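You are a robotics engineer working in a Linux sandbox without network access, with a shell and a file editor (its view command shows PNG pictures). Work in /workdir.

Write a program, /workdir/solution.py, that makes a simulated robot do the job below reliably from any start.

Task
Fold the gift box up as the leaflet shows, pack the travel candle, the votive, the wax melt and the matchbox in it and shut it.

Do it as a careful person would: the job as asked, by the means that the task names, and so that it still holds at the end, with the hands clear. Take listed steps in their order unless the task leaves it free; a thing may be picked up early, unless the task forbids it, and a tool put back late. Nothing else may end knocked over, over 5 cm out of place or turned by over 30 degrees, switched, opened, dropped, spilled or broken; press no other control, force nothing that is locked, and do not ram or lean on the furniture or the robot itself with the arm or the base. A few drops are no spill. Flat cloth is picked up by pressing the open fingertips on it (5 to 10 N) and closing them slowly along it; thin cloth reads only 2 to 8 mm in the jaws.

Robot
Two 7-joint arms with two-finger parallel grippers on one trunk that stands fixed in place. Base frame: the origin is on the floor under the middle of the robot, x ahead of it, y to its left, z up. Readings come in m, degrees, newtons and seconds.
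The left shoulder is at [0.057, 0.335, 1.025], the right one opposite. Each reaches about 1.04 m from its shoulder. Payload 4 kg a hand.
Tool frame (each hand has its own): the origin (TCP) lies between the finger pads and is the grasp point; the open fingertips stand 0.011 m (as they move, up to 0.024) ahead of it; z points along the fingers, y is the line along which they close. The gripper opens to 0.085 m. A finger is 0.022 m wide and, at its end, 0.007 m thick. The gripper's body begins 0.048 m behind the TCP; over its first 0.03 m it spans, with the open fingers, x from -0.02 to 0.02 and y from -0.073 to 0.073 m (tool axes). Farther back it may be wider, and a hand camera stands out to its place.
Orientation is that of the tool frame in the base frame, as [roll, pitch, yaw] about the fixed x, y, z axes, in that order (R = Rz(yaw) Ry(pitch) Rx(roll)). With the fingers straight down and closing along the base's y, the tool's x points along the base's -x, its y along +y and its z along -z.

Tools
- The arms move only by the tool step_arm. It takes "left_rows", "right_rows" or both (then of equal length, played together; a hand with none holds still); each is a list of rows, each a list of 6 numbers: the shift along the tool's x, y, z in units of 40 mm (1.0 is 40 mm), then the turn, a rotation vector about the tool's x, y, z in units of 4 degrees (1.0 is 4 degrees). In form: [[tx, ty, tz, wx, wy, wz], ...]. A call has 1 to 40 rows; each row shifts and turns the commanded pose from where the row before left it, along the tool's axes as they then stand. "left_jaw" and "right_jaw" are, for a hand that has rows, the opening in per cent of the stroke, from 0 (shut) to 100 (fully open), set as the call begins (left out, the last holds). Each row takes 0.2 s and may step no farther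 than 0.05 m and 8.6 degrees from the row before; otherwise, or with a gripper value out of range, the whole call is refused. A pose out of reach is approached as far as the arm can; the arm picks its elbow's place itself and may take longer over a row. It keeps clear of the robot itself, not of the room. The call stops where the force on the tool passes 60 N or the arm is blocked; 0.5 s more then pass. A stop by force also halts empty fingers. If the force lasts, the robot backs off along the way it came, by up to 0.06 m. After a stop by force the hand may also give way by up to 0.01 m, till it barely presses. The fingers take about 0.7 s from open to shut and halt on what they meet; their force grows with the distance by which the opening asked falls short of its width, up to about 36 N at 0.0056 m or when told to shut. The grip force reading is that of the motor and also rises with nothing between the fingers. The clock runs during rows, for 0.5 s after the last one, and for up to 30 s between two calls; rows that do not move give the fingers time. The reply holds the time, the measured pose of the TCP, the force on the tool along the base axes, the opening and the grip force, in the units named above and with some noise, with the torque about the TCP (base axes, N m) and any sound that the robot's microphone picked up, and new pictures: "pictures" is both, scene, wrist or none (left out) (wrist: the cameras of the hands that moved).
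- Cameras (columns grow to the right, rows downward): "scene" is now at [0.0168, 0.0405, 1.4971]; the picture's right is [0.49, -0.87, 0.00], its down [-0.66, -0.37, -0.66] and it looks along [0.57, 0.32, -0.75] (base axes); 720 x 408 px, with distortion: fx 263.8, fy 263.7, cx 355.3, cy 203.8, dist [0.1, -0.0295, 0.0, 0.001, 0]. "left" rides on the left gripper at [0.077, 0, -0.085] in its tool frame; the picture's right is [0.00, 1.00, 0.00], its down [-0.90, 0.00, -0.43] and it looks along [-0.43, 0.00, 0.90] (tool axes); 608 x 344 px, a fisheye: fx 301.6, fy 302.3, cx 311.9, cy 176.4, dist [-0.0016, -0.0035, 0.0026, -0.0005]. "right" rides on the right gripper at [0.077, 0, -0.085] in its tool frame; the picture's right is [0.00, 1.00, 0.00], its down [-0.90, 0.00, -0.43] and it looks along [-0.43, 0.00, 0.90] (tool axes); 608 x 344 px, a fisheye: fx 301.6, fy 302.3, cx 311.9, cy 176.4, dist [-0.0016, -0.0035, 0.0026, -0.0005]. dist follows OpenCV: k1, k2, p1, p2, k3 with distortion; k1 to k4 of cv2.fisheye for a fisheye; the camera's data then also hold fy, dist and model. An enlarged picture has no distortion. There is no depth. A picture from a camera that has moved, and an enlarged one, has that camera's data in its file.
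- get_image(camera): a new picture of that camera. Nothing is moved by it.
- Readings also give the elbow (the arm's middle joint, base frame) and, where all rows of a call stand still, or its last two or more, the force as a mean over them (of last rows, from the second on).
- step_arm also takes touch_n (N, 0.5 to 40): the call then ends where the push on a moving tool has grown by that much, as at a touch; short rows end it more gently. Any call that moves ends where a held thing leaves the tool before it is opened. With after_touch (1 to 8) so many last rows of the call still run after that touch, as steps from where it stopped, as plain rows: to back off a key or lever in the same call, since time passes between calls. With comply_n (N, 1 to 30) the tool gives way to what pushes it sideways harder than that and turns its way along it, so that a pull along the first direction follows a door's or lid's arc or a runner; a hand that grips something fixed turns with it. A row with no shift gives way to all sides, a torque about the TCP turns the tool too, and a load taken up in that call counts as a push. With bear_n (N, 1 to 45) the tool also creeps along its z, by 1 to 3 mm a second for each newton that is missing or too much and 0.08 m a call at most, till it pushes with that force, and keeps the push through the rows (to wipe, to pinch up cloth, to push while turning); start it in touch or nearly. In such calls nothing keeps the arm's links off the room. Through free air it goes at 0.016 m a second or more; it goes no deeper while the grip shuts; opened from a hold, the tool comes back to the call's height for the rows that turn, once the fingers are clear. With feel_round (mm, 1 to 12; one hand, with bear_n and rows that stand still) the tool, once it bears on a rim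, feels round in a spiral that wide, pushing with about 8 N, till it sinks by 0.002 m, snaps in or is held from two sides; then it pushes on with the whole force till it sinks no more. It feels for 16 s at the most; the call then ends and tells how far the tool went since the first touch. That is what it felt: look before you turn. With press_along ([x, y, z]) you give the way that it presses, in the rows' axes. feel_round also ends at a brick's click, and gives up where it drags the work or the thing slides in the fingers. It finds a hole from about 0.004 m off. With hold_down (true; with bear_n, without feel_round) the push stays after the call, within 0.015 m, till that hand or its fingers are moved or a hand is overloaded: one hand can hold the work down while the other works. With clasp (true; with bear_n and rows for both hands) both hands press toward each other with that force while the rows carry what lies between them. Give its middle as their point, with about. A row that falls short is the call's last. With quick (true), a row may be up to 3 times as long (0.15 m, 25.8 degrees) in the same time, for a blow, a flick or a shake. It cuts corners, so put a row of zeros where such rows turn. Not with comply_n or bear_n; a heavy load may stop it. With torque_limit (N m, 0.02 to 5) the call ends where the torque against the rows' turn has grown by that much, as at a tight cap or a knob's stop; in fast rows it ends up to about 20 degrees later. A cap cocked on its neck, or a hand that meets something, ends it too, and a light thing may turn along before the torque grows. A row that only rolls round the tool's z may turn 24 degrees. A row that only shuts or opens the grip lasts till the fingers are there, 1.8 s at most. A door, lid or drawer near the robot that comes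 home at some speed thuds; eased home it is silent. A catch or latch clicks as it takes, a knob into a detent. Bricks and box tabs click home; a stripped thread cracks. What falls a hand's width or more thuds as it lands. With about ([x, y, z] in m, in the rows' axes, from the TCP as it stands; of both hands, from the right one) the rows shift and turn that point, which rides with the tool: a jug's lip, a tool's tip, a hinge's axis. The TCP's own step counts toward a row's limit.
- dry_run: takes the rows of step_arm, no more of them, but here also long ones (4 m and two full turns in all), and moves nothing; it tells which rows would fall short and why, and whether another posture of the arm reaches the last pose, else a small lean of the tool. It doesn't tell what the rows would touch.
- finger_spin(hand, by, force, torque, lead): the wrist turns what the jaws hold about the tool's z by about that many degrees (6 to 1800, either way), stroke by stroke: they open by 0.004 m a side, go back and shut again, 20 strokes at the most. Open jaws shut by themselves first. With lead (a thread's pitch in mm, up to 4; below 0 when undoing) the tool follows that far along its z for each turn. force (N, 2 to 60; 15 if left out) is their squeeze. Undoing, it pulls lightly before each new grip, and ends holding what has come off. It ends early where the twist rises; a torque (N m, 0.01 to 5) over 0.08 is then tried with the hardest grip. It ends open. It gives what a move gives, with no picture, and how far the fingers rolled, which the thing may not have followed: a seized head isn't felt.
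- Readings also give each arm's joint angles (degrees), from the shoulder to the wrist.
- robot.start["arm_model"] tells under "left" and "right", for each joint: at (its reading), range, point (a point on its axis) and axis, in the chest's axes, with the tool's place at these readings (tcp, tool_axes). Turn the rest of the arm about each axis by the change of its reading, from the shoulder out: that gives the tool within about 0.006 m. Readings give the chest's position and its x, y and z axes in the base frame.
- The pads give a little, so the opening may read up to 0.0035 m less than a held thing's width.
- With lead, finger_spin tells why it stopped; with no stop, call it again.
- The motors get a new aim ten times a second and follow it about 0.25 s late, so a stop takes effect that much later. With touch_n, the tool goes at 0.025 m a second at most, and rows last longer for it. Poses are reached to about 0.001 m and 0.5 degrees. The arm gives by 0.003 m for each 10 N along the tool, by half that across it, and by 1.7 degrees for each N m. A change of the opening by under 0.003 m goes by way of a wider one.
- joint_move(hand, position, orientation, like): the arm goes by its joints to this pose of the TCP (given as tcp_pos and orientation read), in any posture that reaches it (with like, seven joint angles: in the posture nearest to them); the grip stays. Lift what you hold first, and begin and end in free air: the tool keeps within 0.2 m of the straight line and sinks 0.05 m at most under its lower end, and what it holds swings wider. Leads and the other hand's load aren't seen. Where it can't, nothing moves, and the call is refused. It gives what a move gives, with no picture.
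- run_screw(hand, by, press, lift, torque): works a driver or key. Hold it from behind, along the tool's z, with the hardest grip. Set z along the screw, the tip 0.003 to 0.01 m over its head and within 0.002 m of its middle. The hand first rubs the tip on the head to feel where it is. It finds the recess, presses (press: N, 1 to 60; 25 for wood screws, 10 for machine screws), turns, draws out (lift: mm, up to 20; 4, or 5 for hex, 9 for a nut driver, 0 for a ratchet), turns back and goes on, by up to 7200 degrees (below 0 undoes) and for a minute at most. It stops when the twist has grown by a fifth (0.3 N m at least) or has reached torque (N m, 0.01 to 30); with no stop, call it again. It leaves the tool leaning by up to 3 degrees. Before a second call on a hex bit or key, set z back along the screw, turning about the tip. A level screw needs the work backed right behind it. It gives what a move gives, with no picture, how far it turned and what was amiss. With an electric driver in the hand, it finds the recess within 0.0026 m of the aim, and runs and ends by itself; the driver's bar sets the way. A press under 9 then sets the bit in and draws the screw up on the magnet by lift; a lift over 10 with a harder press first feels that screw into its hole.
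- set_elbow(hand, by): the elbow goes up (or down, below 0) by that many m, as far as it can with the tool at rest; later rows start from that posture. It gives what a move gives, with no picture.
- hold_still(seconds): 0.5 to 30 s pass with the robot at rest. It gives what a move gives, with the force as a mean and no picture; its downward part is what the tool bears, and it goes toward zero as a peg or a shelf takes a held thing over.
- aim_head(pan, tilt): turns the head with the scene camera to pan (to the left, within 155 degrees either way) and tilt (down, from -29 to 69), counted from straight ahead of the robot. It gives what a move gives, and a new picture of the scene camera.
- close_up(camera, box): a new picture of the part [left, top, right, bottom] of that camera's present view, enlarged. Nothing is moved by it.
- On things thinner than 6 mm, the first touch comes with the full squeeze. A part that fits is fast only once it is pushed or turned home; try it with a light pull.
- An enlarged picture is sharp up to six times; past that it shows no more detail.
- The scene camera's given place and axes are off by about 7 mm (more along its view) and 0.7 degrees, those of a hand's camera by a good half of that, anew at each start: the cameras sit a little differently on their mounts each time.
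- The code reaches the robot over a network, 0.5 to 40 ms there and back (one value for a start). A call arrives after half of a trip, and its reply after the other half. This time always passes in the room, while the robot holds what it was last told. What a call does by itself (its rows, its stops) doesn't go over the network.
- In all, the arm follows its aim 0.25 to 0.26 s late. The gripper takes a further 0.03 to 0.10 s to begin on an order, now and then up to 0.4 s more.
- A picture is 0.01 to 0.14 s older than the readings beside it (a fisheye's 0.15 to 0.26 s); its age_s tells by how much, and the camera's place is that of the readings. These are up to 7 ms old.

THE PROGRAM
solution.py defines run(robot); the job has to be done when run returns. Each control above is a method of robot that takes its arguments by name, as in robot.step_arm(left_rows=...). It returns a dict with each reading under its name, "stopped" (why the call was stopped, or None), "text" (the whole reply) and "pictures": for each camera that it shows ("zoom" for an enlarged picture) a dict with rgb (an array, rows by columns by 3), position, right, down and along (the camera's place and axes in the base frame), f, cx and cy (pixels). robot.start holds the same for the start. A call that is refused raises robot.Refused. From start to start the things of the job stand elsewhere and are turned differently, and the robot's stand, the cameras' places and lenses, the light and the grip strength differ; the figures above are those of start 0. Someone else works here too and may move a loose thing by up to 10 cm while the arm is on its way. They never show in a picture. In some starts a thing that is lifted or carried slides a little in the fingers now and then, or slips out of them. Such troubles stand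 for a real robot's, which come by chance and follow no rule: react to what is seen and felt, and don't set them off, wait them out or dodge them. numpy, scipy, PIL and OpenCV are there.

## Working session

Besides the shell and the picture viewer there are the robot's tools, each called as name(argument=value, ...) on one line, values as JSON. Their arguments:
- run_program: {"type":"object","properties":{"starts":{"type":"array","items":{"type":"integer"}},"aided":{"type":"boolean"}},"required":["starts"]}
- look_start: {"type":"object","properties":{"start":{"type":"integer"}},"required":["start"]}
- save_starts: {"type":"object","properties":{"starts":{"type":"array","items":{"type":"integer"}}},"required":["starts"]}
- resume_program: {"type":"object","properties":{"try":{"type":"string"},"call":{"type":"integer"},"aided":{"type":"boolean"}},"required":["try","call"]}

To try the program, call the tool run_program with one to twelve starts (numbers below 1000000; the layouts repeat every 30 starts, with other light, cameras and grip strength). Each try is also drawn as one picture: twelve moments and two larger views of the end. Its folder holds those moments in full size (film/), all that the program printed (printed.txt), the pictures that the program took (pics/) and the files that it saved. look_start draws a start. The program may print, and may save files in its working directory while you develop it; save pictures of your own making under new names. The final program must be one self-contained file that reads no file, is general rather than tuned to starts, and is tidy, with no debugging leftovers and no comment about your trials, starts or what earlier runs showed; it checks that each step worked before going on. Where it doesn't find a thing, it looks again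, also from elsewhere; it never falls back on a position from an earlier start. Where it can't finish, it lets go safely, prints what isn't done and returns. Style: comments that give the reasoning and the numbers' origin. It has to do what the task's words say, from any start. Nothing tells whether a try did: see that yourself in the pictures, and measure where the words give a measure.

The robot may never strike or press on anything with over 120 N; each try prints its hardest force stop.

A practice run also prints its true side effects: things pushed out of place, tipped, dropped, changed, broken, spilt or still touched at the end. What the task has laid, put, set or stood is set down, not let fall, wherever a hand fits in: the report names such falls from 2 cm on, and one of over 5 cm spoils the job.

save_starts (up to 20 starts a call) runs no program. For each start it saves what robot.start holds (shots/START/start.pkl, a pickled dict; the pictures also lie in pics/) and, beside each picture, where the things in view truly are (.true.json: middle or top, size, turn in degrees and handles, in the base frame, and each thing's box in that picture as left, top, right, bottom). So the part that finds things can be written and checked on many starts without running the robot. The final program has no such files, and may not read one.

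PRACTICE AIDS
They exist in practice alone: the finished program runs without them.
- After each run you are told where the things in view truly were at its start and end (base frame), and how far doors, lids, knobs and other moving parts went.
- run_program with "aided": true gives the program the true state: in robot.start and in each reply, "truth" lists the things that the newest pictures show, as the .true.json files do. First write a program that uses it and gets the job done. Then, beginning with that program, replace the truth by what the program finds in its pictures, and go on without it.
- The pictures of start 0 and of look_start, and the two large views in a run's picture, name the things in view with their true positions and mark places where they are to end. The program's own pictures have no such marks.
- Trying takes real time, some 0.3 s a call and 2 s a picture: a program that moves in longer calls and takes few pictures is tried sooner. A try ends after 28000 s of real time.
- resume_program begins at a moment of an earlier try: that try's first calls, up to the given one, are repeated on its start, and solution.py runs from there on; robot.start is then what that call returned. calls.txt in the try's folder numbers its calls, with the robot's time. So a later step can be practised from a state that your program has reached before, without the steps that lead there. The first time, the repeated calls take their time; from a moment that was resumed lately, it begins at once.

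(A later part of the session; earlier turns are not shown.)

```bash
cd /workdir && cat src/90_job.py src/80_handling.py
```

```text
# ---------------------------------------------------------------------------------------------
# The job
# ---------------------------------------------------------------------------------------------

class Job:
    def __init__(self, robot):
        self.arms = Arms(robot)
        self.scene = Scene(robot, self.arms)
        self.handler, self.stager = Handler(self.scene), None
        # In the leaflet's order.
        self.folds = [side_crease(1), side_crease(-1), Ears(1), Ears(-1), Front(),
                      Back("raise the back wall", FLAP_EDGE - LID_HINGE, TRAY), LayBack(), flap_crease(), wing_crease(1), wing_crease(-1),
                      Back("stand the lid up again", FLAP_HINGE - LID_HINGE, {**LID_READY, "back": 9}), Shut()]

    def steps(self):
        return [self.find_things, self.prepare] + [self.fold_next] * (len(self.folds) - 1) + [self.pack_next] * len(SLOTS) + [self.fold_next]

    def left_to_do(self):
        folds = [fold.task for fold in self.folds]
        return folds[:-1] + [f"pack the {name}" for name in SLOTS if name not in self.scene.packed] + folds[-1:]

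    def find_things(self):
        """A first look and touch correct the scene camera; the second look then maps the table truly."""
        scene = self.scene
        scene.survey()
        scene.calibrate(min(HANDS, key=lambda hand: np.linalg.norm(scene.card.frame()[:3] - SHOULDER * MIRROR[hand])))
        scene.survey()
        self.stager = Stager(scene, self.handler)

    def prepare(self):
        self.choose_side()
        self.stager.stage(self.folds)
        self.scene.calibrate(other(self.scene.calibrated[0]))

    def choose_side(self):
        """Of a left and a right fold, the one that is in better reach comes first."""
        pair = self.folds[:2]
        if len({fold.task.replace("left", "right") for fold in pair}) == 1:
            self.folds[:2] = sorted(pair, key=lambda fold: -min(self.stager.margin(self.scene.card.frame(), fold), GOOD_MARGIN))

    def pack_next(self):
        if not self.scene.packed:
            self.stager.stage(self.folds)
        self.handler.pack(next(name for name in SLOTS if name not in self.scene.packed))

    def take_hold(self, fold, caution):
        """Hold the card down for a fold, with the working hand over its start."""
        scene, arms = self.scene, self.arms
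        for attempt in range(5):
            self.stager.stage(self.folds)
            planned = fold.frame(scene.card)
            _, hand, camera, hold = fold.plan(scene.planner(), planned, caution)
            if hand is None:
                break
            holder, over = other(hand), np.r_[hold[:2], planned[2] + HOVER, hold[3:]]
            scene.planner(scene.card).travel({holder: over, hand: stances_placed(planned, fold.ways[camera][0])}, dict.fromkeys(HANDS, 0))
            for each in HANDS:
                arms.level_elbow(each, 25)
            scene.look([*HANDS, "scene"])
            frame = fold.frame(scene.card)
            if np.linalg.norm(frame[:2] - planned[:2]) > 12 or abs(wrap(frame[3] - planned[3])) > 6:
                continue
            hold = stances_placed(vec(*frame[:3], frame[3] - planned[3]), moved(hold, -planned[:3]))
            arms.go(holder, [moved(hold, UP * 45), moved(hold, UP * 10)], step=20)
            arms.touch(holder, -UP * 16)
            arms.press(holder, fold.force, wait=6, hold_down=True)
            worker, before = Worker(scene, hand, frame, camera), scene.card
            # A last look tells whether the box was moved meanwhile. One camera alone may err by 5 mm.
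            scene.card = fold.held(before)
            if attempt > 2 or scene.look([hand]) < 0.7 or np.linalg.norm(fold.frame(scene.card)[:2] - frame[:2]) < 12:
                scene.card = before
                return worker
            worker.release()
            scene.card = scene.card.changed({"base": 0})
        raise Failed("the arms can't both reach the box")

    def fold_next(self):
        self.choose_side()
        scene, fold = self.scene, self.folds[0]
        trouble, caution = "the card did not stay folded", 0.0
        for _ in range(4):
            worker = self.take_hold(fold, caution)
            try:
                fold.work(worker)
                worker.relax()
                worker.release()
            except Blocked as stop:
                trouble = stop
                self.withdraw()
                caution += 15
            scene.look([*HANDS, "scene"], fold)
            if fold.done(scene.card):
                del self.folds[0]
                return
        raise Failed(trouble)

    def attempt(self, step):
        """Do a step. If an arm is stopped on the way, see where everything is and begin the step again."""
        for tries_left in (2, 1, 0):
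            try:
                return step()
            except (Blocked, self.arms.robot.Refused):
                if not tries_left or self.stager is None:
                    raise
            self.withdraw()
            self.scene.look([*HANDS, "scene"])
            for name in SLOTS.keys() - self.scene.things.keys() - self.scene.packed.keys():
                self.handler.find_again(name, HANDS[0])

    def withdraw(self):
        """Set down whatever is held, let go and take both hands up."""
        arms = self.arms
        for hand in HANDS * 2:  # one arm may have to wait until the other is out of its way
            try:
                arms.resync(hand)
                if arms.width(hand) > max(arms.opening[hand] + 2, 25):
                    arms.touch(hand, -UP * 200)
                if arms.width(hand) > THICK / 2 and (arms.width(hand) > arms.opening[hand] + 1 or arms.opening[hand] < 12):
                    arms.grip(hand, min(arms.width(hand) + 14, STROKE))
                if self.scene.card:
                    arms.lift(hand, self.scene.card["z"] + 130 - arms.tip(hand)[2])
            except (Failed, arms.robot.Refused) as trouble:
                print(f"The {hand} hand could not withdraw: {trouble}")


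def run(robot):
    job = Job(robot)
    try:
        for step in job.steps():
            job.attempt(step)
    except (Failed, robot.Refused) as trouble:
        print(f"Stopped: {trouble}. Not done: {'; '.join(job.left_to_do())}.")
    job.withdraw()
# ---------------------------------------------------------------------------------------------
# Handling the four things
# ---------------------------------------------------------------------------------------------

CARRY = 48.0  # a carried thing's foot clears the walls by 10 mm, and could fall less than 50
GRIP_HEIGHT = 5.0  # the fingertips' height over a gripped thing's foot
# Where each thing goes in the box. Found by search: things and 12.6 mm fingers stay 4.5 mm from the
# walls, the ears and what is packed already, and the things stay clear of the flap and the wings.
SLOTS = {"travel candle": (-28.5, 28), "votive": (33, 31), "wax melt": (-26, -24), "matchbox": (35, -21)}


class Handler:
    """Picks things up and sets them down."""

    def __init__(self, scene):
        self.scene, self.arms = scene, scene.arms

    @staticmethod
    def grasps(thing, tilts):
        """Stances that close on the thing's width. A lean across that brings far things within reach."""
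        cameras = np.arange(0, 360, 15) if thing.round else thing.heading + vec(0, 180)
        poses = []
        for camera, tilt, side in itertools.product(cameras, tilts, (0, 180)):
            low = GRIP_HEIGHT + 0.6 * HALF_WIDTH * np.sin(np.radians(tilt))
            past = toward(camera + side) * (low - 0.6 * thing.height) * np.tan(np.radians(tilt))
            poses.append(stance(thing.foot + past + UP * low, camera, tilt, camera + side))
        return np.array(poses)

    def best_grasp(self, thing, hands=HANDS, tilts=(0,)):
        """The margin, hand and stance of the best grasp; of two good ones, that of the nearer arm."""
        planner = self.scene.planner(self.scene.card.changed({"z": self.scene.card["z"] - 8}), without=thing.name)
        nobody = np.zeros((1, 4))
        found = [(*planner.best_stance(hand, self.grasps(thing, tilts), nobody, self.opening(thing)), hand) for hand in hands]
        margin, pose, hand = max(found, key=lambda f: min(f[0], 8) - np.linalg.norm(f[1][:3] - SHOULDER * MIRROR[f[2]]) / 100)
        return margin, hand, pose

    @staticmethod
    def opening(thing):
        return min(thing.width + 24, STROKE)

    def holds(self, hand, thing):
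        return abs(self.arms.width(hand) - thing.width) < 8

    def pick(self, name, hand, tilts=(0,)):
        """Grip a thing and lift it. Returns it as gripped and the grasp, or None if it has to be planned anew."""
        scene, arms = self.scene, self.arms
        for _ in range(3):
            thing = scene.things[name]
            margin, _, grasp = self.best_grasp(thing, [hand], tilts)
            if margin < -4:
                return None
            scene.planner(scene.card).travel({hand: moved(grasp, UP * 60)}, {hand: self.opening(thing)})
            arms.grip(hand, self.opening(thing), wait=1)
            seen = find_thing(scene.view(hand), name, scene.ground, thing.foot, 130, 1.0)
            if seen is None:
                self.find_again(name, hand)
                continue
            scene.things[name] = seen
            if np.linalg.norm(seen.foot - thing.foot) < 15 and (seen.round or abs(wrap(2 * (seen.heading - thing.heading))) < 30):
                break
        else:
            return None
        grasp = moved(grasp, seen.foot - thing.foot)
        if not seen.round:
            turned = wrap(2 * (seen.heading - thing.heading)) / 2
            grasp = stances_placed(vec(*seen.foot, turned), moved(grasp, -seen.foot))
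        arms.go(hand, [moved(grasp, UP * 45), moved(grasp, UP * (seen.height + 2))], step=20)
        if arms.go(hand, grasp, step=4, touch_n=5) and arms.tip(hand)[2] > grasp[2] + 3:
            arms.lift(hand)
            return None
        # Asking for 8 mm less than the width gives the full squeeze.
        arms.move({hand: stance_of(*arms.aim[hand], seen.width - 8)}, {hand: seen.width - 8}, wait=3)
        grasp = arms.stance(hand)
        arms.shift(hand, UP * CARRY, step=12)
        if self.holds(hand, seen):
            del scene.things[name]
            return seen, grasp
        self.find_again(name, hand)
        return None

    def find_again(self, name, hand):
        """Get the hand out of the way and look for a thing all over the table."""
        planner = self.scene.planner(self.scene.card)
        for each in (hand, other(hand)):
            planner.park(each)
            if self.scene.search_things([name]):
                return
        raise Failed(f"lost sight of the {name}")

    def carry(self, hand, thing, grasp, foot, turned):
        """Carry the gripped thing to hang over a place, turned by that much; False if it slipped out."""
        goal = stances_placed(vec(*foot, turned), moved(grasp, -thing.foot))
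        load = thing.points((0,)) - grasp[:3]
        self.scene.planner(self.scene.card).travel({hand: moved(goal, UP * (CARRY + thing.foot[2] - foot[2]))}, load={hand: load})
        return self.holds(hand, thing)

    def set_down(self, hand, thing, grasp, foot, turned):
        """Lower the thing until it stands, and let go. Returns by how much it came to rest too high."""
        arms = self.arms
        goal = stances_placed(vec(*foot, turned), moved(grasp, -thing.foot))
        arms.go(hand, np.r_[goal[:2], arms.stance(hand)[2], goal[3:]])
        arms.go(hand, moved(goal, -UP * 6), step=4, touch_n=3)
        high = arms.stance(hand)[2] - goal[2]
        if high > 12 and self.holds(hand, thing):
            arms.lift(hand, CARRY - high)
            return high
        arms.move({hand: stance_of(*arms.aim[hand], thing.width + 5)}, {hand: thing.width + 5}, wait=3)
        arms.lift(hand, HOVER)
        return 0.0

    def set_aside(self, name, keep_clear):
        """Move a thing to a bare place, away from some points."""
        scene = self.scene
        for _ in range(4):
            thing = scene.things[name]
            _, hand, grasp = self.best_grasp(thing, tilts=(0, 15, 30, 42))
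            if self.bare_place(thing, hand, grasp, keep_clear) is None:
                hand = other(hand)
            held = self.pick(name, hand, (0, 15, 30, 42))
            if held is None:
                continue
            thing, grasp = held
            foot = self.bare_place(thing, hand, grasp, keep_clear)
            if foot is not None and not self.carry(hand, thing, grasp, foot, 0):
                self.find_again(name, hand)
                continue
            place = thing.foot if foot is None else foot
            self.set_down(hand, thing, grasp, place, 0)
            scene.things[name] = Thing(name, place, thing.heading)
            if foot is not None:
                return
        raise Failed(f"could not move the {name} aside")

    def bare_place(self, thing, hand, grasp, keep_clear):
        """The nearest place for a thing with room for the fingers, in easy reach; None if there is none."""
        places = bare_places(self.scene, keep_clear, [t.foot for t in self.scene.things.values() if t.name != thing.name])
        cost = np.linalg.norm(places - thing.foot, axis=1) + np.linalg.norm(places - keep_clear.mean(0), axis=1)
        planner = self.scene.planner(self.scene.card.changed({"z": self.scene.card["z"] - 8}), without=thing.name)
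        for place in places[np.argsort(cost)][:150]:
            upright = stance(place + UP * GRIP_HEIGHT, grasp[5])
            if all(planner.sweep(hand, [pose], self.opening(thing))[0] > 4 for pose in (moved(grasp, place - thing.foot), upright)):
                return place
        return None

    def packing_stance(self, name):
        """The stance at a thing's slot. The camera points to the box's front, away from the standing lid."""
        return stances_placed(self.scene.card.frame(), stance((*SLOTS[name], THICK + GRIP_HEIGHT), -90))

    def put_in(self, hand, thing, grasp):
        """Set a gripped thing into its slot; False if it slipped out on the way."""
        scene, slot = self.scene, vec(*SLOTS[thing.name], THICK)
        turned = self.packing_stance(thing.name)[5] - grasp[5] - scene.card["yaw"]
        over = None
        for _ in range(6):
            frame = scene.card.frame()
            if over is None or np.linalg.norm(frame[:2] - over[:2]) > 15:
                over = frame
                if not self.carry(hand, thing, grasp, placed(frame, slot), frame[3] + turned):
                    return False
                self.arms.grip(hand, self.arms.opening[hand], wait=1)
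                scene.look([hand, "scene"])
                continue
            if not self.holds(hand, thing):
                return False
            high = self.set_down(hand, thing, grasp, placed(frame, slot), frame[3] + turned)
            if not high:
                scene.packed[thing.name] = Thing(thing.name, placed(frame, slot), frame[3] + 90)
                return True
            # It has met a wall's top, which is higher than any of the things, or else its neighbour.
            slot[:2] += np.sign(slot[:2]) * (vec(-1.5, -3.5) if high > 27.5 else vec(1.5, 3.0))
        raise Failed(f"the {thing.name} does not go into the box")

    def pack(self, name):
        scene = self.scene
        for _ in range(5):
            thing = scene.things[name]
            hands = [hand for hand in HANDS if postures(hand, self.packing_stance(name))[0][0] > -4]
            if not hands:
                raise Failed("no arm reaches into the box")
            margin, hand, _ = self.best_grasp(thing, hands)
            if margin < 0:
                self.set_aside(name, scene.card.points())
                continue
            held = self.pick(name, hand)
            if held is None:
                continue
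            if self.put_in(hand, *held):
                return
            self.find_again(name, hand)
        raise Failed(f"could not pack the {name}")


def bare_places(scene, keep_clear, taken):
    """Places on the table for a thing: 38 mm from its edge, 62 from some points and 90 from other things."""
    ground = scene.ground
    places = ground.grid[::3, ::3][ground.room[::3, ::3] > 38] * (1, 1, 0) + UP * scene.card["z"]
    places = places[cKDTree(keep_clear[:, :2]).query(places[:, :2])[0] > 62]
    return places[(cdist(places, np.reshape(taken, (-1, 3))) > 90).all(1)]


# ---------------------------------------------------------------------------------------------
# Sliding the box to where both arms can work on it
# ---------------------------------------------------------------------------------------------

FLAT_OUTLINE = np.vstack([along_outline(panel[3], 30) for panel in PANELS.values()])
PIVOT = vec(0, 45, 0)  # the blank's middle
FOOTING = np.vstack([PANELS["base"][3], (0, 150, 0)])
LEAST_MARGIN, GOOD_MARGIN = -4.0, 6.0


def placed_all(frames, points):
    return points @ turn_about(UP, frames[:, 3]).transpose(0, 2, 1) + frames[:, None, :3]


class Stager:
    """Chooses working places and slides the box to them.

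    It is slid by a standing side wall. The flat blank can only be drawn along under two fingertips,
    which slip too much to turn it, and is moved no farther than the first fold needs.
    """

    def __init__(self, scene, handler):
        self.scene, self.handler, self.arms = scene, handler, scene.arms
        points = scene.ground.points
        self.bare = Planner(self.arms, scene.card["z"], points)
        self.fixed = cKDTree(points[points[:, 2] < scene.ground.level + 5, :2])
        self.refusals = {}

    def walls(self):
        """The middles of the standing side walls, 24 mm up: there the fingers clear what is packed."""
        return [vec(sx * (SIDE_HINGE + 4), 0, 24) for sx, name in SIDE_NAME.items() if self.scene.card[f"{name} side"] > 55]

    def supported(self, frames):
        """Whether the base and the lid's middle lie on the table, and the blank is 22 mm from the fixed things."""
        ground = self.scene.ground
        gaps = self.fixed.query(placed_all(frames, FLAT_OUTLINE)[..., :2], distance_upper_bound=50)[0].min(1)
        return (ground.at(ground.room, placed_all(frames, FOOTING)).min(1) >= 15) & (gaps >= 22)

    def margin(self, frame, fold):
        ground = self.scene.ground
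        if ground.at(ground.room, placed(frame, fold.low_points())).min(initial=99) < 15:
            return HOPELESS
        return fold.plan(self.bare, frame)[0]

    def serves(self, frame, folds, needed):
        """Whether all the folds have that margin at a frame. One that hasn't is tried first next time."""
        for fold in sorted(folds, key=lambda fold: -self.refusals.get(fold, 0)):
            if self.margin(frame, fold) < needed:
                self.refusals[fold] = max(self.refusals.values(), default=0) + 1
                return False
        return True

    def candidates(self):
        """Frames for the blank, the likeliest first."""
        ground, here = self.scene.ground, self.scene.card.frame()
        yaws = range(0, 360, 15) if self.walls() else here[3:]
        frames = np.array([(x, y, here[2], yaw) for x in range(350, 680, 25) for y in range(-450, 451, 25) for yaw in yaws], float)
        frames = frames[ground.at(ground.room, frames) > 70]
        frames = frames[self.supported(frames)]
        if not self.walls():
            return frames[np.argsort(np.linalg.norm(frames - here, axis=1))]
        # The arms do best with the blank midway between them, its lid pointing 15 degrees ahead of either side.
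        middle = frames[:, :3] + toward(frames[:, 3] + 90) * 50
        askew = np.abs(np.abs(wrap(frames[:, 3] + 90)) - 75)
        cost = np.hypot(middle[:, 0] - 480, 0.7 * middle[:, 1]) + np.minimum(2 * askew, 60) + 0.3 * np.abs(wrap(frames[:, 3] - here[3]))
        return frames[np.argsort(cost)]

    def slides(self, goal):
        """Ways of frames from here to the goal that keep the blank on the table and off the fixed things."""
        ground, here = self.scene.ground, self.scene.card.frame()
        start, end = (placed(frame, PIVOT) for frame in (here, goal))
        turned = wrap(goal[3] - here[3])
        random = np.random.default_rng(0)
        for trial in range(40):
            aside = np.r_[random.normal(0, 45, 2), 0] * (trial > 2)
            shares = ((0, 1), (0, 0), (1, 1))[trial] if trial < 3 else np.sort(random.uniform(-0.2, 1.2, 2)).clip(0, 1)
            ends = [start + share * (end - start) + aside for share in shares]
            way = sampled([stance(start, 0), stance(ends[0], 0), stance(ends[1], turned), stance(end, turned)], 15, 5)
            yaws = here[3] + way[:, 5]
            frames = np.c_[way[:, :3] - turn_about(UP, yaws) @ PIVOT, yaws]
            edges = placed_all(frames, FLAT_OUTLINE)
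            gaps = self.fixed.query(edges[..., :2], distance_upper_bound=50)[0].min(1)
            gone = np.linalg.norm(way[:, :3] - start, axis=1)
            room = ground.at(ground.room, way)
            # The blank may start in touch with something, but must then draw away from it.
            if (gaps >= np.minimum(gaps[0] - 3 + 0.3 * gone, 18)).all() and room.min() > min(50, room[0] - 5):
                yield frames, edges.reshape(-1, 3)

    def in_the_way(self, swept, working):
        """The things to move: those that the card would meet, and those where the fingers have to work."""
        return [name for name, thing in self.scene.things.items()
                if np.linalg.norm((swept - thing.foot)[:, :2], axis=1).min() < thing.radius + 12
                or np.linalg.norm((working - thing.foot)[:, :2], axis=1).min() < thing.radius + 28]

    def driver(self, frames):
        """The margin, hand and stances that can slide the box along a way."""
        grips = itertools.product(self.walls(), (90, -90)) if self.walls() else itertools.product([UP * THICK], range(0, 360, 90))
        ways = [np.c_[placed_all(frames, point[None])[:, 0], np.zeros((len(frames), 2)), frames[:, 3] + side] for point, side in grips]
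        options = [(self.bare.sweep(hand, way[np.r_[:len(way):4, -1]], self.opening())[0], hand, way) for hand in HANDS for way in ways]
        return max(options, key=lambda option: option[0] + min(postures(option[1], option[2][[0, -1]])[0].min(), 40) / 100)

    def opening(self):
        return 22.0 if self.walls() else STROKE

    def slide_to(self, goal):
        """The hand and stances of a slide, the points swept and the few things in its way; None if there is none."""
        slides = [(way, swept, self.in_the_way(swept, placed(goal, FLAT_OUTLINE))) for way, swept in self.slides(goal)]
        for way, swept, moves in sorted(slides, key=lambda slide: len(slide[2]) + len(slide[0]) / 100)[:3]:
            reach, hand, poses = self.driver(way)
            places = bare_places(self.scene, swept, [t.foot for name, t in self.scene.things.items() if name not in moves])
            if reach > LEAST_MARGIN and len(places) >= 25 * len(moves):
                return hand, poses, swept, moves
        return None

    def working_place(self, folds):
        """The frame that serves the longest run of folds from the first on."""
        here = self.scene.card.frame()
        frames, folds = self.candidates()[:500], folds if self.walls() else folds[:1]
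        for needed in (GOOD_MARGIN, 2, LEAST_MARGIN):
            best, count = None, 0
            for frame in [here] * bool(self.supported(here[None])[0]) + list(frames):
                if self.serves(frame, folds[:count + 1], needed) and (frame is here or self.slide_to(frame)):
                    best, count = frame, count + 1
                    while count < len(folds) and self.serves(frame, [folds[count]], needed):
                        count += 1
                    if count == len(folds):
                        break
            if count:
                return best
        raise Failed("found no place where both arms can work on the box")

    def slide(self, goal):
        scene, arms = self.scene, self.arms
        hand, way, swept, moves = self.slide_to(goal)
        before = scene.card.frame()
        for name in moves:
            self.handler.set_aside(name, np.vstack([swept, scene.card.points()]))
        planner = scene.planner(scene.card)
        park = planner.parking_stance(other(hand), postures(hand, way[::3])[1])
        planner.travel({hand: moved(way[0], UP * HOVER), other(hand): park}, {hand: self.opening()})
        scene.look([hand, "scene"])
        now = scene.card.frame()
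        start = stances_placed(vec(*now[:3], now[3] - before[3]), moved(way[0], -before[:3]))
        if np.linalg.norm(start - way[0]) > 15 or self.in_the_way(swept, swept[:1]):
            return
        way = way + np.linspace(1, 0, len(way))[:, None] * (start - way[0])
        arms.go(hand, [moved(start, UP * 40), moved(start, UP * 18)], step=20)
        if self.walls():
            if not arms.go(hand, start, step=4, touch_n=3):
                arms.go(hand, start, 0, wait=3)
                arms.go(hand, way, step=25, wait=1)
                arms.go(hand, way[-1], self.opening(), wait=2)
        else:
            arms.touch(hand, -UP * 26)
            arms.bear(hand, -UP, 8, wait=3)
            # The card follows by about five sixths.
            way[:, :3] = arms.stance(hand)[:3] + 1.2 * (way[:, :3] - start[:3])
            arms.go(hand, way, step=10, bear_n=8)
        arms.lift(hand, HOVER + 40)
        scene.card = scene.card.changed({"x": goal[0], "y": goal[1], "yaw": goal[3]})
        scene.card = scene.refound([scene.close_up(goal[:3], 400)])
        scene.look([hand, "scene"])

    def stage(self, folds):
        """See to it that the first of these folds can be done. A slide serves as many of them as it can."""
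        scene, goal = self.scene, None
        for _ in range(7):
            here = scene.card.frame()
            arrived = goal is not None and np.linalg.norm(placed(here, FLAT_OUTLINE) - placed(goal, FLAT_OUTLINE), axis=1).max() < 12
            if arrived or self.serves(here, folds[:1], 0):
                working = placed(here, folds[0].low_points(45))
                for name in self.in_the_way(scene.card.points(), working):
                    self.handler.set_aside(name, np.vstack([scene.card.points(), placed(here, FLAT_OUTLINE), working]))
                return
            if goal is None or not self.walls() or self.slide_to(goal) is None:
                goal = self.working_place(folds)
            if (goal != here).any():
                self.slide(goal)
        raise Failed("could not slide the box to a working place")
```

```bash
cd /workdir && cat src/10_geometry.py src/20_arms.py src/70_sight.py; cat x3.py; cat dev.py; cat F B L
```

```text
"""Fold the gift box as its leaflet shows, pack the four things in it and shut it.

Lengths are in mm, angles in degrees and forces in N; the robot's metres are converted where they
come in. One hand holds the card down while the other, with shut fingers, folds it. A model of the
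card is fitted to the pictures before and after every fold, and a model of the arms picks the hand
and the postures that reach the work without touching anything else.
"""
import itertools
import re

import cv2
import numpy as np
from scipy import ndimage
from scipy.sparse.csgraph import dijkstra
from scipy.spatial import cKDTree
from scipy.spatial.distance import cdist
from scipy.spatial.transform import Rotation

HANDS = ("left", "right")
EX, EY, UP = np.eye(3)


class Failed(Exception):
    """A step that could not be done."""


class Blocked(Failed):
    """A move that the robot stopped, or could not finish."""


# ---------------------------------------------------------------------------------------------
# Geometry
# ---------------------------------------------------------------------------------------------

def vec(*values):
    return np.array(values, float)


def wrap(angle):
    return (angle + 180) % 360 - 180


def other(hand):
    return HANDS[hand == "left"]


def azimuth(v):
    return np.degrees(np.arctan2(v[..., 1], v[..., 0]))


def toward(angle):
    """The level unit vector with this azimuth."""
    a = np.radians(angle)
    return np.stack([np.cos(a), np.sin(a), 0 * a], -1)


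def turn(rotation_vector):
    return Rotation.from_rotvec(np.radians(rotation_vector)).as_matrix()


def turn_about(axis, angle):
    return turn(np.multiply.outer(angle, axis))


def placed(frame, points):
    """Points given in a level frame (x, y, z, yaw), in the base frame."""
    return np.asarray(points, float) @ turn_about(UP, frame[3]).T + frame[:3]


def local(frame, points):
    return (np.asarray(points, float) - frame[:3]) @ turn_about(UP, frame[3])


def along_outline(corners, spacing):
    """Points evenly spread along a closed polygon."""
    points = []
    for a, b in zip(corners, np.roll(corners, -1, 0)):
        n = max(1, round(np.linalg.norm(b - a) / spacing))
        points.append(a + np.outer((np.arange(n) + 0.5) / n, b - a))
    return np.vstack(points)


# A stance is a hand's pose as six numbers: the fingertips' place; the lean of the hand from the
# upright, as a level vector in degrees; and the azimuth of its camera side. A straight line
# between two stances never takes the wrist the long way round.

def stance(tip, camera, tilt=0.0, lean=0.0):
    return np.r_[tip, tilt * toward(lean)[:2], camera].astype(float)


def stances(tips, camera, tilt=0.0, lean=0.0):
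    return np.array([stance(tip, camera, tilt, lean) for tip in tips])


def moved(pose, shift):
    return pose + np.r_[shift, 0, 0, 0]


def stances_placed(frame, poses):
    out = np.array(poses, float)
    out[..., :3] = placed(frame, out[..., :3])
    out[..., 3:5] = out[..., 3:5] @ turn_about(UP, frame[3])[:2, :2].T
    out[..., 5] += frame[3]
    return out


def leaning(lean):
    return turn(np.stack([-lean[..., 1], lean[..., 0], 0 * lean[..., 0]], -1))


def tip_length(opening):
    """From the TCP to the fingertips: 11 mm when open, 24 when shut, on a 57.5 mm link's arc."""
    return np.sqrt(57.5 ** 2 - (opening / 2 - 5.7) ** 2) - 33


def tool_pose(pose, opening):
    """The TCP and the tool's axes of stances."""
    axes = leaning(pose[..., 3:5]) @ turn_about(UP, pose[..., 5]) * [1, -1, -1]
    return pose[..., :3] - axes[..., 2] * tip_length(opening), axes


def stance_of(tcp, axes, opening):
    z = axes[:, 2]
    lean = np.degrees(np.arccos(np.clip(-z[2], -1, 1))) * toward(azimuth(-z))[:2]
    return np.r_[tcp + z * tip_length(opening), lean, azimuth(leaning(lean).T @ axes[:, 0])]


def step_counts(way, step, turn_step):
    """How many steps of at most this size each leg of a way takes."""
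    legs = np.diff(way, axis=0)
    steps = np.maximum(np.linalg.norm(legs[:, :3], axis=1) / step,
                       np.linalg.norm(legs[:, 3:], axis=1) / turn_step)
    return np.maximum(1, np.ceil(steps - 1e-6)).astype(int)


def subdivided(way, counts):
    """The stances after each step, without the first."""
    return np.vstack([np.linspace(a, b, n + 1)[1:] for a, b, n in zip(way, way[1:], counts)])


def sampled(way, step=25, turn_step=10):
    way = np.array(way, float)
    if len(way) == 1:
        return way
    return np.vstack([way[:1], subdivided(way, step_counts(way, step, turn_step))])


# ---------------------------------------------------------------------------------------------
# The arms: reach and bulk
# ---------------------------------------------------------------------------------------------

# Link lengths from robot.start["arm_model"]. The right arm is the left one's mirror image.
SHOULDER = vec(60, 335, 1025)
UPPER_ARM, FOREARM, WRIST_TO_TCP = 421.0, 314.5, 309.5
MIRROR = {"left": vec(1, 1, 1), "right": vec(1, -1, 1)}
# The joints' ranges, less 10 to 20 degrees at the stops, at the straight elbow and at the
# straight wrist: near those the controller swings the elbow out.
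JOINT_LOW = vec(-120, 8, -165, 20, -165, 16, -163)
JOINT_HIGH = vec(120, 115, 165, 138, 165, 112, 163)

# The hand as spheres (x, y, z, radius) in the tool frame, measured in the scene camera's close-ups.
HAND_BODY = np.array([
    (0, 0, -75, 37), (0, 0, -110, 42), (0, 0, -150, 48), (0, 0, -195, 48), (0, 0, -240, 50),
    (-30, 0, -100, 28), (79, 0, -94, 26), (50, 0, -105, 24), (48, 25, -150, 34),
    (48, -25, -150, 34)], float)
FINGER_SPHERES = 4  # the first spheres of an arm, which are meant to touch the work


def hand_spheres(opening):
    half, tip = opening / 2, tip_length(opening)
    links = [(half + 3, tip - 12, 11), (half + 3, tip - 30, 13), (0.6 * half + 18, -34, 18),
             (0.3 * half + 39, -58, 22), (40, -80, 22)]
    fingers = [(0, side * y, z, radius) for y, z, radius in links for side in (1, -1)]
    return np.vstack([fingers, HAND_BODY])


def joint_angles(hand, tcp, axes):
    """The joints and the elbow's place for tool poses, with the elbow up as the controller has it."""
    mirror = MIRROR[hand]
    axes = axes * np.outer(mirror, mirror)
    wrist = tcp * mirror - axes[:, :, 2] * WRIST_TO_TCP
    span = np.linalg.norm(wrist - SHOULDER, axis=1, keepdims=True)
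    out = (wrist - SHOULDER) / span
    up = UP - out * out[:, 2:]
    foot = np.minimum((UPPER_ARM ** 2 - FOREARM ** 2 + span ** 2) / (2 * span), UPPER_ARM)
    rise = np.sqrt(np.maximum(UPPER_ARM ** 2 - foot ** 2, 0))
    elbow = SHOULDER + out * foot + up / np.linalg.norm(up, axis=1, keepdims=True) * rise
    angles, link_axes = [], np.eye(3)[None]
    for link in (elbow - SHOULDER, wrist - elbow, axes[:, :, 2]):
        d = (link[:, None] @ link_axes)[:, 0]
        roll = azimuth(d)
        bend = np.degrees(np.arctan2(np.hypot(d[:, 0], d[:, 1]), d[:, 2]))
        link_axes = link_axes @ turn_about(UP, roll) @ turn_about(EY, bend)
        angles += [roll, bend]
    angles.append(wrap(azimuth((axes[:, None, :, 0] @ link_axes)[:, 0]) - 180))
    return np.stack(angles, 1), elbow * mirror


def arm_spheres(hand, tcp, axes, opening, elbow):
    """Spheres round the hand, forearm and upper arm, for each of the tool poses."""
    hand_model = hand_spheres(opening)
    wrist = tcp - axes[:, :, 2] * WRIST_TO_TCP
    shoulder = SHOULDER * MIRROR[hand]
    links = [wrist + t * (elbow - wrist) for t in np.linspace(0, 1, 6)]
    links += [elbow + t * (shoulder - elbow) for t in (0.2, 0.4, 0.6)]
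    centres = np.concatenate([tcp[:, None] + hand_model[:, :3] @ axes.transpose(0, 2, 1),
                              np.stack(links, 1)], 1)
    # The links are 92 mm thick; the rest allows for the elbow's own choice of place.
    radii = np.r_[hand_model[:, 3], 58, 58, 60, 63, 66, 70, 64, 58, 56]
    return np.concatenate([centres, np.broadcast_to(radii[:, None], (len(tcp), len(radii), 1))], 2)


def postures(hand, poses, opening=0.0):
    """For stances: the degrees to spare in the tightest joint, the spheres and the joints."""
    tcp, axes = tool_pose(np.atleast_2d(poses), opening)
    joints, elbow = joint_angles(hand, tcp, axes)
    spare = np.minimum(joints - JOINT_LOW, JOINT_HIGH - joints).min(1)
    return spare, arm_spheres(hand, tcp, axes, opening, elbow), joints


def unwound(hand, pose, last_joint=None):
    """The same stance, with the camera's azimuth counted as the wrist's last joint turns."""
    tcp, axes = tool_pose(pose[None], 0)
    if last_joint is None:
        last_joint = joint_angles(hand, tcp, axes)[0][0, 6]
    wrist = tcp[0] - axes[0, :, 2] * WRIST_TO_TCP
    near = azimuth(wrist - SHOULDER * MIRROR[hand]) - last_joint * MIRROR[hand][1]
    return np.r_[pose[:5], near + wrap(pose[5] - near)]


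def sphere_gap(spheres, others):
    """For each set of spheres, the least gap to the other spheres."""
    others = others.reshape(-1, 4)
    gaps = (cdist(spheres[..., :3].reshape(-1, 3), others[:, :3]) - others[:, 3]).min(1)
    return (gaps.reshape(spheres.shape[:-1]) - spheres[..., 3]).min(-1)


def point_gap(spheres, tree):
    """For each set of spheres, the least gap to a cloud of points; wide gaps count as 60 mm."""
    distance = tree.query(spheres[..., :3], distance_upper_bound=130)[0]
    return np.minimum(distance - spheres[..., 3], 60).min(-1)


# ---------------------------------------------------------------------------------------------
# Keeping track of the table, the box and the things
# ---------------------------------------------------------------------------------------------

USUAL_TABLE = 740.0  # only the first guess at its height; pictures and a touch correct it
TALLEST = 320.0  # until the table is mapped, the hands stay this high over it
# Stances that take the arms out of the scene camera's sight, tried in turn.
OUT_OF_SIGHT = [{"left": (360, 600), "right": (150, -730)}, {"left": (150, 730), "right": (360, -600)}]


class Scene:
    """What the robot knows of the room, and the looking that keeps it up to date."""

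    def __init__(self, robot, arms):
        self.robot, self.arms = robot, arms
        self.errors = {camera: np.zeros(6) for camera in (*HANDS, "scene")}
        self.card = self.ground = self.wide = None
        self.things, self.packed = {}, {}
        self.calibrated = []

    def view(self, camera, picture=None):
        if picture is None:
            picture = self.robot.get_image(camera=camera)["pictures"][camera]
        mount = np.eye(3) if camera == "scene" else self.arms.measured(camera)[1]
        blockers = [self.arms.spheres(hand) for hand in HANDS]
        return View(picture, camera, mount, self.errors[camera], np.vstack(blockers))

    def close_up(self, centre, half):
        """The scene camera's view of that many mm to either side of a point."""
        rows, columns = self.wide.labels.shape
        wide = min(self.wide.picture["f"] * half / np.linalg.norm(centre - self.wide.eye()) * 1.15, columns / 2)
        size = vec(wide, min(0.6 * wide, rows / 2))
        middle = self.wide.project(centre).clip(size, vec(columns, rows) - size)
        box = np.r_[middle - size, middle + size].round().astype(int).tolist()
        return self.view("scene", self.robot.close_up(camera="scene", box=box)["pictures"]["zoom"])

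    def planner(self, card=None, without=None):
        """A planner that avoids the fixed things, the loose ones but one, and the card if given."""
        things = [thing.points() for name, thing in {**self.things, **self.packed}.items() if name != without]
        return Planner(self.arms, self.card["z"], np.vstack([self.ground.points, *things] + ([card.points()] if card else [])))

    def survey(self):
        """Find the blank, the four things and the room that the table leaves."""
        pan, tilt = self.arms.reading["head pan, tilt"]
        table, doubt = (self.card["z"], 0.01) if self.card else (USUAL_TABLE, 20)
        planner = self.planner() if self.card else Planner(self.arms, table + TALLEST - 100, np.zeros((1, 3)))
        for parks, aside in zip(OUT_OF_SIGHT * 3, (0, 0, 35, -35, 70, -70)):
            planner.travel({hand: stance((x, y, table + TALLEST), np.sign(y) * 90) for hand, (x, y) in parks.items()})
            if aside:
                self.robot.aim_head(pan=pan + aside, tilt=min(tilt, 50))
            self.wide = self.view("scene")
            self.card = find_blank(self.wide, table, doubt)
            if self.card is None:
                continue
            self.ground = TableMap(self.wide, self.card)
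            self.things = {}
            if self.search_things(THINGS):
                self.ground.complete(self.things.values())
                return
        raise Failed("could not find the blank" if self.card is None else
                     "could not find the " + ", ".join(name for name in THINGS if name not in self.things))

    def search_things(self, names):
        """Look for things in close-ups all round the box; True if all were found."""
        middle, missing = self.card.points().mean(0) * (1, 1, 0) + UP * self.card["z"], list(names)
        for shift, half in [(0 * UP, 480)] + [(toward(angle) * 300, 330) for angle in range(0, 360, 60)]:
            view = self.close_up(middle + shift, half)
            for name in list(missing):
                thing = find_thing(view, name, self.ground, middle + shift, half + 70, 2.0)
                if thing:
                    self.things[name] = thing
                    missing.remove(name)
            if not missing:
                return True
        return False

    def notice_moved_things(self, view):
        """Someone else may move a thing by up to 100 mm."""
        for name, known in self.things.items():
            thing = find_thing(view, name, self.ground, known.foot, 130, 2.0)
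            if thing and np.linalg.norm(thing.foot - known.foot) > 20:
                self.things[name] = thing

    def calibrate(self, hand):
        """Fit a hand camera's mount, and the scene camera's, to views of the flat blank from three sides."""
        for _ in range(3):
            views = []
            heading = azimuth(self.card.frame()[:3] - SHOULDER * MIRROR[hand])
            planner = self.planner()
            for side, height in ((90, 200), (-90, 170), (0, 130)):
                middle = placed(self.card.frame(), (0, 40, height))
                poses = np.array([stance(middle - toward(heading) * back, heading + side, tilt, heading + 180)
                                  for back in range(30, 330, 30) for tilt in (0, 25)])
                margins = [planner.sweep(hand, [pose])[0] for pose in poses]
                planner.travel({hand: poses[np.argmax(np.minimum(margins, 6))]}, {hand: 0})
                self.arms.grip(hand, 0, wait=1)
                views.append(self.view(hand))
            self.card = self.refound(views[-1:])
            if not self.calibrated:
                self.feel_height(hand)
            planner.park(hand)
            views.append(self.close_up(placed(self.card.frame(), (0, 50, 0)), 300))
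            self.card = self.refound(views[-1:])
            # A view from before someone moved the blank would spoil the fit.
            if all(np.linalg.norm((self.refound([view]).frame() - self.card.frame())[:2]) < 35 for view in views):
                self.card, share, _ = fitted(self.card, views, dict(x=20, y=20, yaw=5), self.errors)
                if share > 0.8:
                    self.calibrated.append(hand)
                    return
                self.errors[hand][:] = self.errors["scene"][:] = 0
        raise Failed("the pictures of the blank do not agree")

    def feel_height(self, hand):
        """A touch on the blank gives the table's height."""
        arms, planner = self.arms, self.planner()
        spots = [spot for spot in placed(self.card.frame(), [(x, y, 30) for x in (-30, 30) for y in (-30, 20, 150)])
                 if self.ground.at(self.ground.room, spot) > 15]
        poses = np.array([stance(spot, camera) for spot in spots for camera in range(0, 360, 45)])
        planner.travel({hand: planner.best_stance(hand, poses, arms.spheres(other(hand)))[1]})
        if not arms.touch(hand, -UP * 55):
            raise Failed("felt no table under the blank")
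        self.card = self.card.changed({"z": arms.tip(hand)[2] - THICK})
        arms.lift(hand)

    def refound(self, views, trial=None):
        """The card, which may have been moved by a hand's width."""
        trial = trial or self.card
        card, share, _ = fitted(trial, views, dict(x=15, y=15, yaw=5))
        if share > 0.75:
            return card
        for reach, step in ((120, 15), (60, 8), (24, 4)):
            for name, scale in (("x", 1), ("y", 1), ("yaw", 0.4)):
                trial = scanned(trial, views, name, trial[name] + np.arange(-reach, reach + 1, step) * scale, 0)
        trial, trial_share, _ = fitted(trial, views, dict(x=15, y=15, yaw=8))
        return trial if trial_share > share + 0.15 else card

    def look(self, cameras, fold=None):
        """Fit the card to new pictures. If a fold has just been tried, its panels may stand at any angle."""
        middle = self.card.points().mean(0)
        views = [self.close_up(middle, 330) if camera == "scene" else self.view(camera)
                 for camera in cameras if camera in (*self.calibrated, "scene")]
        card, share = self.refitted(self.card, views, fold)
        if share < 0.65:
            if "scene" not in cameras:
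                views.append(self.close_up(middle, 330))
            trials = [self.refitted(self.refound(views, trial), views, fold) for trial in (self.card, card)]
            card, share = max((card, share), *trials, key=lambda fit: fit[1])
        self.card = card
        for view in views:
            if view.camera == "scene":
                self.notice_moved_things(view)
        return share

    @staticmethod
    def refitted(card, views, fold):
        # Panels that stand free can give by a few degrees; flat ones lie on the table.
        spread = dict(x=6, y=6, yaw=3, **{name: 3 for name in PANELS if abs(card[name]) > 2})
        if fold:
            spread.update(dict.fromkeys(fold.result, 5))
            mishap = max(map(card.changed, fold.mishaps), key=lambda outcome: agreement(outcome, views))
            outcomes = [fitted(outcome, views, spread)[0] for outcome in (card.changed(fold.result), mishap)]
            card = max(outcomes, key=lambda outcome: agreement(outcome, views))
            for name in fold.least:
                card = scanned(card, views, name, range(-40 * (name in EARS_IN), 125, 8), 5)
        return fitted(card, views, spread)[:2]
_init=Job.__init__
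def __init__(job,robot):
    _init(job,robot)
    traced(job,Front,['base','front','top','inner','left side','right side','left front ear','right front ear'],('zoom','left','right'))
    go=Worker.go
    def split(self,way,opening=None,**o):
        if len(way)==len(Front.roll) and o.get('step')==8:
            for part in (way[:3],way[3:5],way[5:7],way[7:9]): go(self,part,opening,**o)
            way=way[9:]
        return go(self,way,opening,**o)
    Worker.go=split
    done=Front.done
    def once(self,card):
        if not done(self,card): raise Failed('one try only')
        return True
    Front.done=once
Job.__init__=__init__


import builtins, pickle, time, traceback, zlib, base64, os
np.set_printoptions(suppress=True, precision=1, linewidth=200)
def log(*a):
    with open('log.txt','a') as f: builtins.print(f'[{ROBOT.n} {ROBOT.time:.0f}s]' if ROBOT else '',*a,file=f)
ROBOT=None
TRUE_NAME={'front wall':'front','wall top':'top','inner wall':'inner','back wall':'back','lid flap':'flap','left lid wing':'left wing','right lid wing':'right wing'}
TRUTH={}
def note(r):
    tr=r.get('truth') or []
    if isinstance(tr,dict): tr=tr.get('things',tr)
    fresh={t['name']:t for t in tr}; TRUTH.update(fresh); return fresh
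def true_values(T):
    v={TRUE_NAME.get(n[9:],n[9:]):t['now'] for n,t in T.items() if 'now' in t and n.startswith('gift box')}
    b=T.get('gift box')
    if b: v.update(x=b['centre'][0]*1000,y=b['centre'][1]*1000,z=740.,yaw=b['yaw'],base=-b['tilt'])
    return v
def abbr(n): return n if ' ' not in n else ''.join(w[0] for w in n.split()).upper()
def short(v): return ' '.join(f"{abbr(n)}={a:.0f}" for n,a in v.items())
def versus(card):
    t=true_values(TRUTH); out=[]
    if 'x' in t: out.append(f"at {card.frame()[[0,1,3]].round()} err {local(card.frame(),(t['x'],t['y'],740))[:2]} {wrap(t['yaw']-card['yaw']):.1f}")
    else: out.append(f"at {card.frame()}")
    out+=[f"{abbr(n)}={card[n]:.0f}"+(f"/{t[n]:.0f}" if n in t and abs(t[n]-card[n])>2.5 else '') for n in PANELS if abs(card[n])>2 or abs(t.get(n,0))>2]
    return ' '.join(out)
VIEWS=[]
def spy(robot):
    class R:
        def __getattr__(s,n):
            f=getattr(robot,n)
            if not callable(f) or n=='Refused': return f
            def call(**k):
                r=f(**k); s.n+=1; s.fresh=note(r) or s.fresh; s.time=r.get('time',s.time)
                for l in r['text'].split('\n'):
                    if l.startswith('heard') or 'out of reach' in l and n!='set_elbow': log('   ',l[:150])
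                if n in('set_elbow','joint_move'): log('    '+n,k['hand'])
                for h in HANDS:
                    if f'{h}_joint angles' in r and (r[f'{h}_joint angles'][5]<0)!=s.flip[h]: s.flip[h]^=True; log('    FLIP',h,r[f'{h}_joint angles'],[f.name for f in traceback.extract_stack()][-6:-1])
                if r.get('stopped') and 'changed' not in r['stopped']: log('    STOP',r['stopped'][:150])
                return r
            return call
    r=R(); r.n=0; r.flip=dict.fromkeys(HANDS,False); r.fresh=note(robot.start); r.time=robot.start['time']; return r
_view=Scene.view
def view(self,camera,picture=None):
    v=_view(self,camera,picture); P=dict(v.picture); P['rgb']=cv2.imencode('.png',np.asarray(P['rgb']))[1]
    VIEWS.append(dict(n=self.robot.n,cam=camera,pic=P,mount=v.mount,error=v.error.copy(),bulk=np.vstack([self.arms.spheres(h) for h in HANDS]),truth=dict(TRUTH),fresh=list(self.robot.fresh),card=self.card and dict(self.card.values)))
    return v
Scene.view=view
def hook(cls,name,after):
    f=getattr(cls,name)
    def g(self,*a,**k):
        t=time.process_time(); r=f(self,*a,**k); after(self,r,time.process_time()-t,*a,**k); return r
    setattr(cls,name,g)
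def things_text(sc):
    return ' '.join(f"{abbr(n)}{(vec(*TRUTH[n]['centre'])*1000-t.foot)[:2] if n in TRUTH else t.foot[:2]}" for n,t in sc.things.items())
hook(Scene,'look',lambda s,r,t,cams,changed=None:log(f"  look{len(cams)}{' preview' if len(cams)==3 and not changed and r>.7 else ''} {r:.2f}",versus(s.card)))
hook(Scene,'survey',lambda s,r,t:log(f"  survey {t:.1f}s",versus(s.card),things_text(s)))
hook(Scene,'calibrate',lambda s,r,t,h:log(f"  calib {r} {t:.1f}s",versus(s.card)))
hook(Stager,'working_place',lambda s,r,t,f:log(f"  stageplan {t:.1f}s goal",r,[round(s.margin(r,x)) for x in f]))
hook(Handler,'pick',lambda s,r,t,name,hand,*a:log(f"  pick {name} {hand}",r and (r[0].foot,name in TRUTH and (vec(*TRUTH[name]['centre'])*1000-r[0].foot)[:2],r[1][3:]),round(s.arms.width(hand),1)))
hook(Handler,'set_down',lambda s,r,t,hand,thing,grasp,foot,turned:log(f"  set_down {thing.name} {foot} high {r}"))
hook(Handler,'find_again',lambda s,r,t,name,hand:log(f"  find_again {name}",things_text(s.scene)))
hook(Job,'take_hold',lambda s,r,t,fold,c:log(f"  hold {t:.1f}s worker {r.hand} cam {r.camera} margin {LAST[0]:.0f} holder",local(r.frame(),s.arms.tip(other(r.hand))),s.arms.stance(other(r.hand))[3:],s.arms.force(other(r.hand))))
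LAST=[0]
hook(Fold,'plan',lambda s,r,t,*a:LAST.__setitem__(0,r[0]))
def state(job):
    sc=job.scene; w=sc.wide; g=dict(sc.ground.__dict__); g.pop('view'); grid=g.pop('grid')
    return zlib.compress(pickle.dumps(dict(errors=sc.errors,card=sc.card.values,folds=[f.task for f in job.folds],calibrated=sc.calibrated,opening=job.arms.opening,ground=g,reading={k:v for k,v in job.arms.reading.items() if k not in ("pictures","truth")},
        things={n:(t.foot,t.heading) for n,t in sc.things.items()},packed={n:(t.foot,t.heading) for n,t in sc.packed.items()},
        wide={**w.picture,'rgb':cv2.imencode('.jpg',np.asarray(w.picture['rgb']))[1]})))
def restore(job,blob):
    d=pickle.loads(zlib.decompress(blob)); sc=job.scene
    sc.errors=d['errors']; sc.card=Card(d['card']); sc.errors={k:v[:6] for k,v in sc.errors.items()}; sc.calibrated=d.get('calibrated',[]); by={f.task:f for f in job.folds}; job.folds=[by[t] for t in d.get('folds',by)]; job.arms.opening=d['opening']; job.arms.resync(*HANDS)
    sc.things={n:Thing(n,*v) for n,v in d['things'].items()}; sc.packed={n:Thing(n,*v) for n,v in d['packed'].items()}
    sc.wide=View({**d['wide'],'rgb':cv2.imdecode(d['wide']['rgb'],1)},'scene',np.eye(3),sc.errors['scene'],np.zeros((0,4)))
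    g=sc.ground=TableMap.__new__(TableMap); g.__dict__.update(d['ground']); g.view=sc.wide; g.grid=plane_grid(vec(500,-100,g.level),900,5.)
    job.stager=Stager(sc,job.handler)
RESUME=None; UNTIL=99; EXPERIMENT=None
def run(robot):
    global ROBOT
    robot=ROBOT=spy(robot); job=Job(robot); first=0; steps=job.steps()
    if RESUME: first,robot.n,blob=RESUME; restore(job,base64.b64decode(blob))
    try:
        if EXPERIMENT: EXPERIMENT(job)
        else:
          for k,step in list(enumerate(steps))[first:UNTIL]:
            log('STEP',k,step.__name__,job.left_to_do()[0]); job.attempt(step)
            open(f'ck_{k+1:02d}_{robot.n}.bin','wb').write(state(job))
          log('ALL DONE')
    except Exception as e:
        log('FAILED',repr(e)[:150],' < '.join(f'{f.name}:{f.lineno}' for f in traceback.extract_tb(e.__traceback__)[::-1] if f.name!='g'))
        if job.scene.ground and job.scene.ground.points is not None: open(f'ck_99_{robot.n}.bin','wb').write(state(job))
    pickle.dump(VIEWS,open('views.pkl','wb'))
    if not EXPERIMENT: job.withdraw()
def tracer(job,names,cams=('zoom',)):
    """log the true state after every move"""
    sc,arms=job.scene,job.arms
    def trace(tag=''):
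        seen={}
        for c in cams:
            sc.close_up(placed(sc.card.frame(),(0,30,30)),170) if c=='zoom' else sc.view(c)
            seen.update(ROBOT.fresh)
        t=true_values(TRUTH); f=true_values(seen); F=vec(t['x'],t['y'],740,t['yaw']); R=turn_about(UP,F[3])
        log(tag,' '.join(f"{h[0].upper()}{local(F,arms.tip(h))}F{(arms.force(h)@R).round()}" for h in HANDS if arms.tip(h)[2]<900),f"w{arms.width('left'):.1f},{arms.width('right'):.1f} g{max(arms.reading[h+'_gripper_force'] for h in HANDS if arms.width(h)>=max(map(arms.width,HANDS))):.0f}",
            ' '.join(f"{abbr(n)}={t[n]:.0f}"+'?'*(n not in f) for n in names if n in t),'box',local(sc.card.frame(),F[:3])[:2],round(wrap(F[3]-sc.card['yaw']),1))
    return trace
def traced(job,cls,names,cams=('zoom',),meth='work'):
    trace=tracer(job,names,cams); w=getattr(cls,meth); m=Arms.move
    def work(self,*a,**k):
        def move(s,*a,**k):
            r=m(s,*a,**k); fr=[f for f in traceback.extract_stack() if f.name not in('move','go','shift','g','bear','touch','grip','lift')][-1]; trace(f'{fr.name}:{fr.lineno}'); return r
        Arms.move=move
        try: return w(self,*a,**k)
        finally: Arms.move=m
    setattr(cls,meth,work)
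#!/bin/bash
# front traces
for s in "$@"; do ./L $s 6 | sed '/STEP 7/,$d' | sed -n '1p;/ hold /,$p' | grep -av "lift_edge\|release" | sed 's/^\[[0-9]* [0-9]*s\] //;s/ back=[0-9/]*//;s/LBE=[0-9/]*//;s/RBE=[0-9/]*//;s/the commanded pose.*//;s/ box .*//;s/front=/f/;s/top=/t/;s/inner=/i/;s/base=/b/;s/=//g' | cut -c1-150; done
#!/usr/bin/env python3
"""B [until=N] [from=RUN:STEP] [exp=file] -> builds solution.py for development"""
import sys,glob,base64
o=dict(a.split('=') for a in sys.argv[1:])
s=''.join(open(f).read().rstrip('\n')+'\n\n\n' for f in sorted(glob.glob('/workdir/src/*.py'))).rstrip('\n')+'\n'
if 'final' not in o:
    s+=open('/workdir/dev.py').read()
    if 'until' in o: s+=f"UNTIL={o['until']}\n"
    if 'exp' in o: s+=open('/workdir/'+o['exp']).read()
    if 'from' in o:
        r,k=o['from'].split(':'); f=glob.glob(f'/workdir/runs/{r}*/ck_{int(k):02d}_*.bin')[0]; n=int(o.get("call",f.split("_")[-1][:-4]))
        s+=f"RESUME=({int(k)},{n},{base64.b64encode(open(f,'rb').read())!r})\n"; print(f.split('/')[-2],'call',n)
open('/workdir/solution.py','w').write(s); compile(s,'s','exec')
#!/bin/bash
# usage: L start [first step] [v] -> lines of the newest log of that start
d=$(ls -d /workdir/runs/*_start$1 | tail -1); echo $d
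( if [ -n "$2" ] && grep -q "STEP $2 " $d/log.txt; then sed -n "/STEP $2 /,\$p" $d/log.txt; elif [ -n "$2" ] && [ "$2" != 0 ]; then tail -n 8 $d/log.txt; else cat $d/log.txt; fi ) | ( if [ "$3" = v ]; then cat; else grep -v "look1\|elbow\|preview"; fi ) | sed 's/array(//g;s/)//g;s/  */ /g;s/\[ /[/g;s/ \]/]/g;s/\.\([] ,]\)/\1/g' | cut -c1-330; tail -n 3 $d/printed.txt
```

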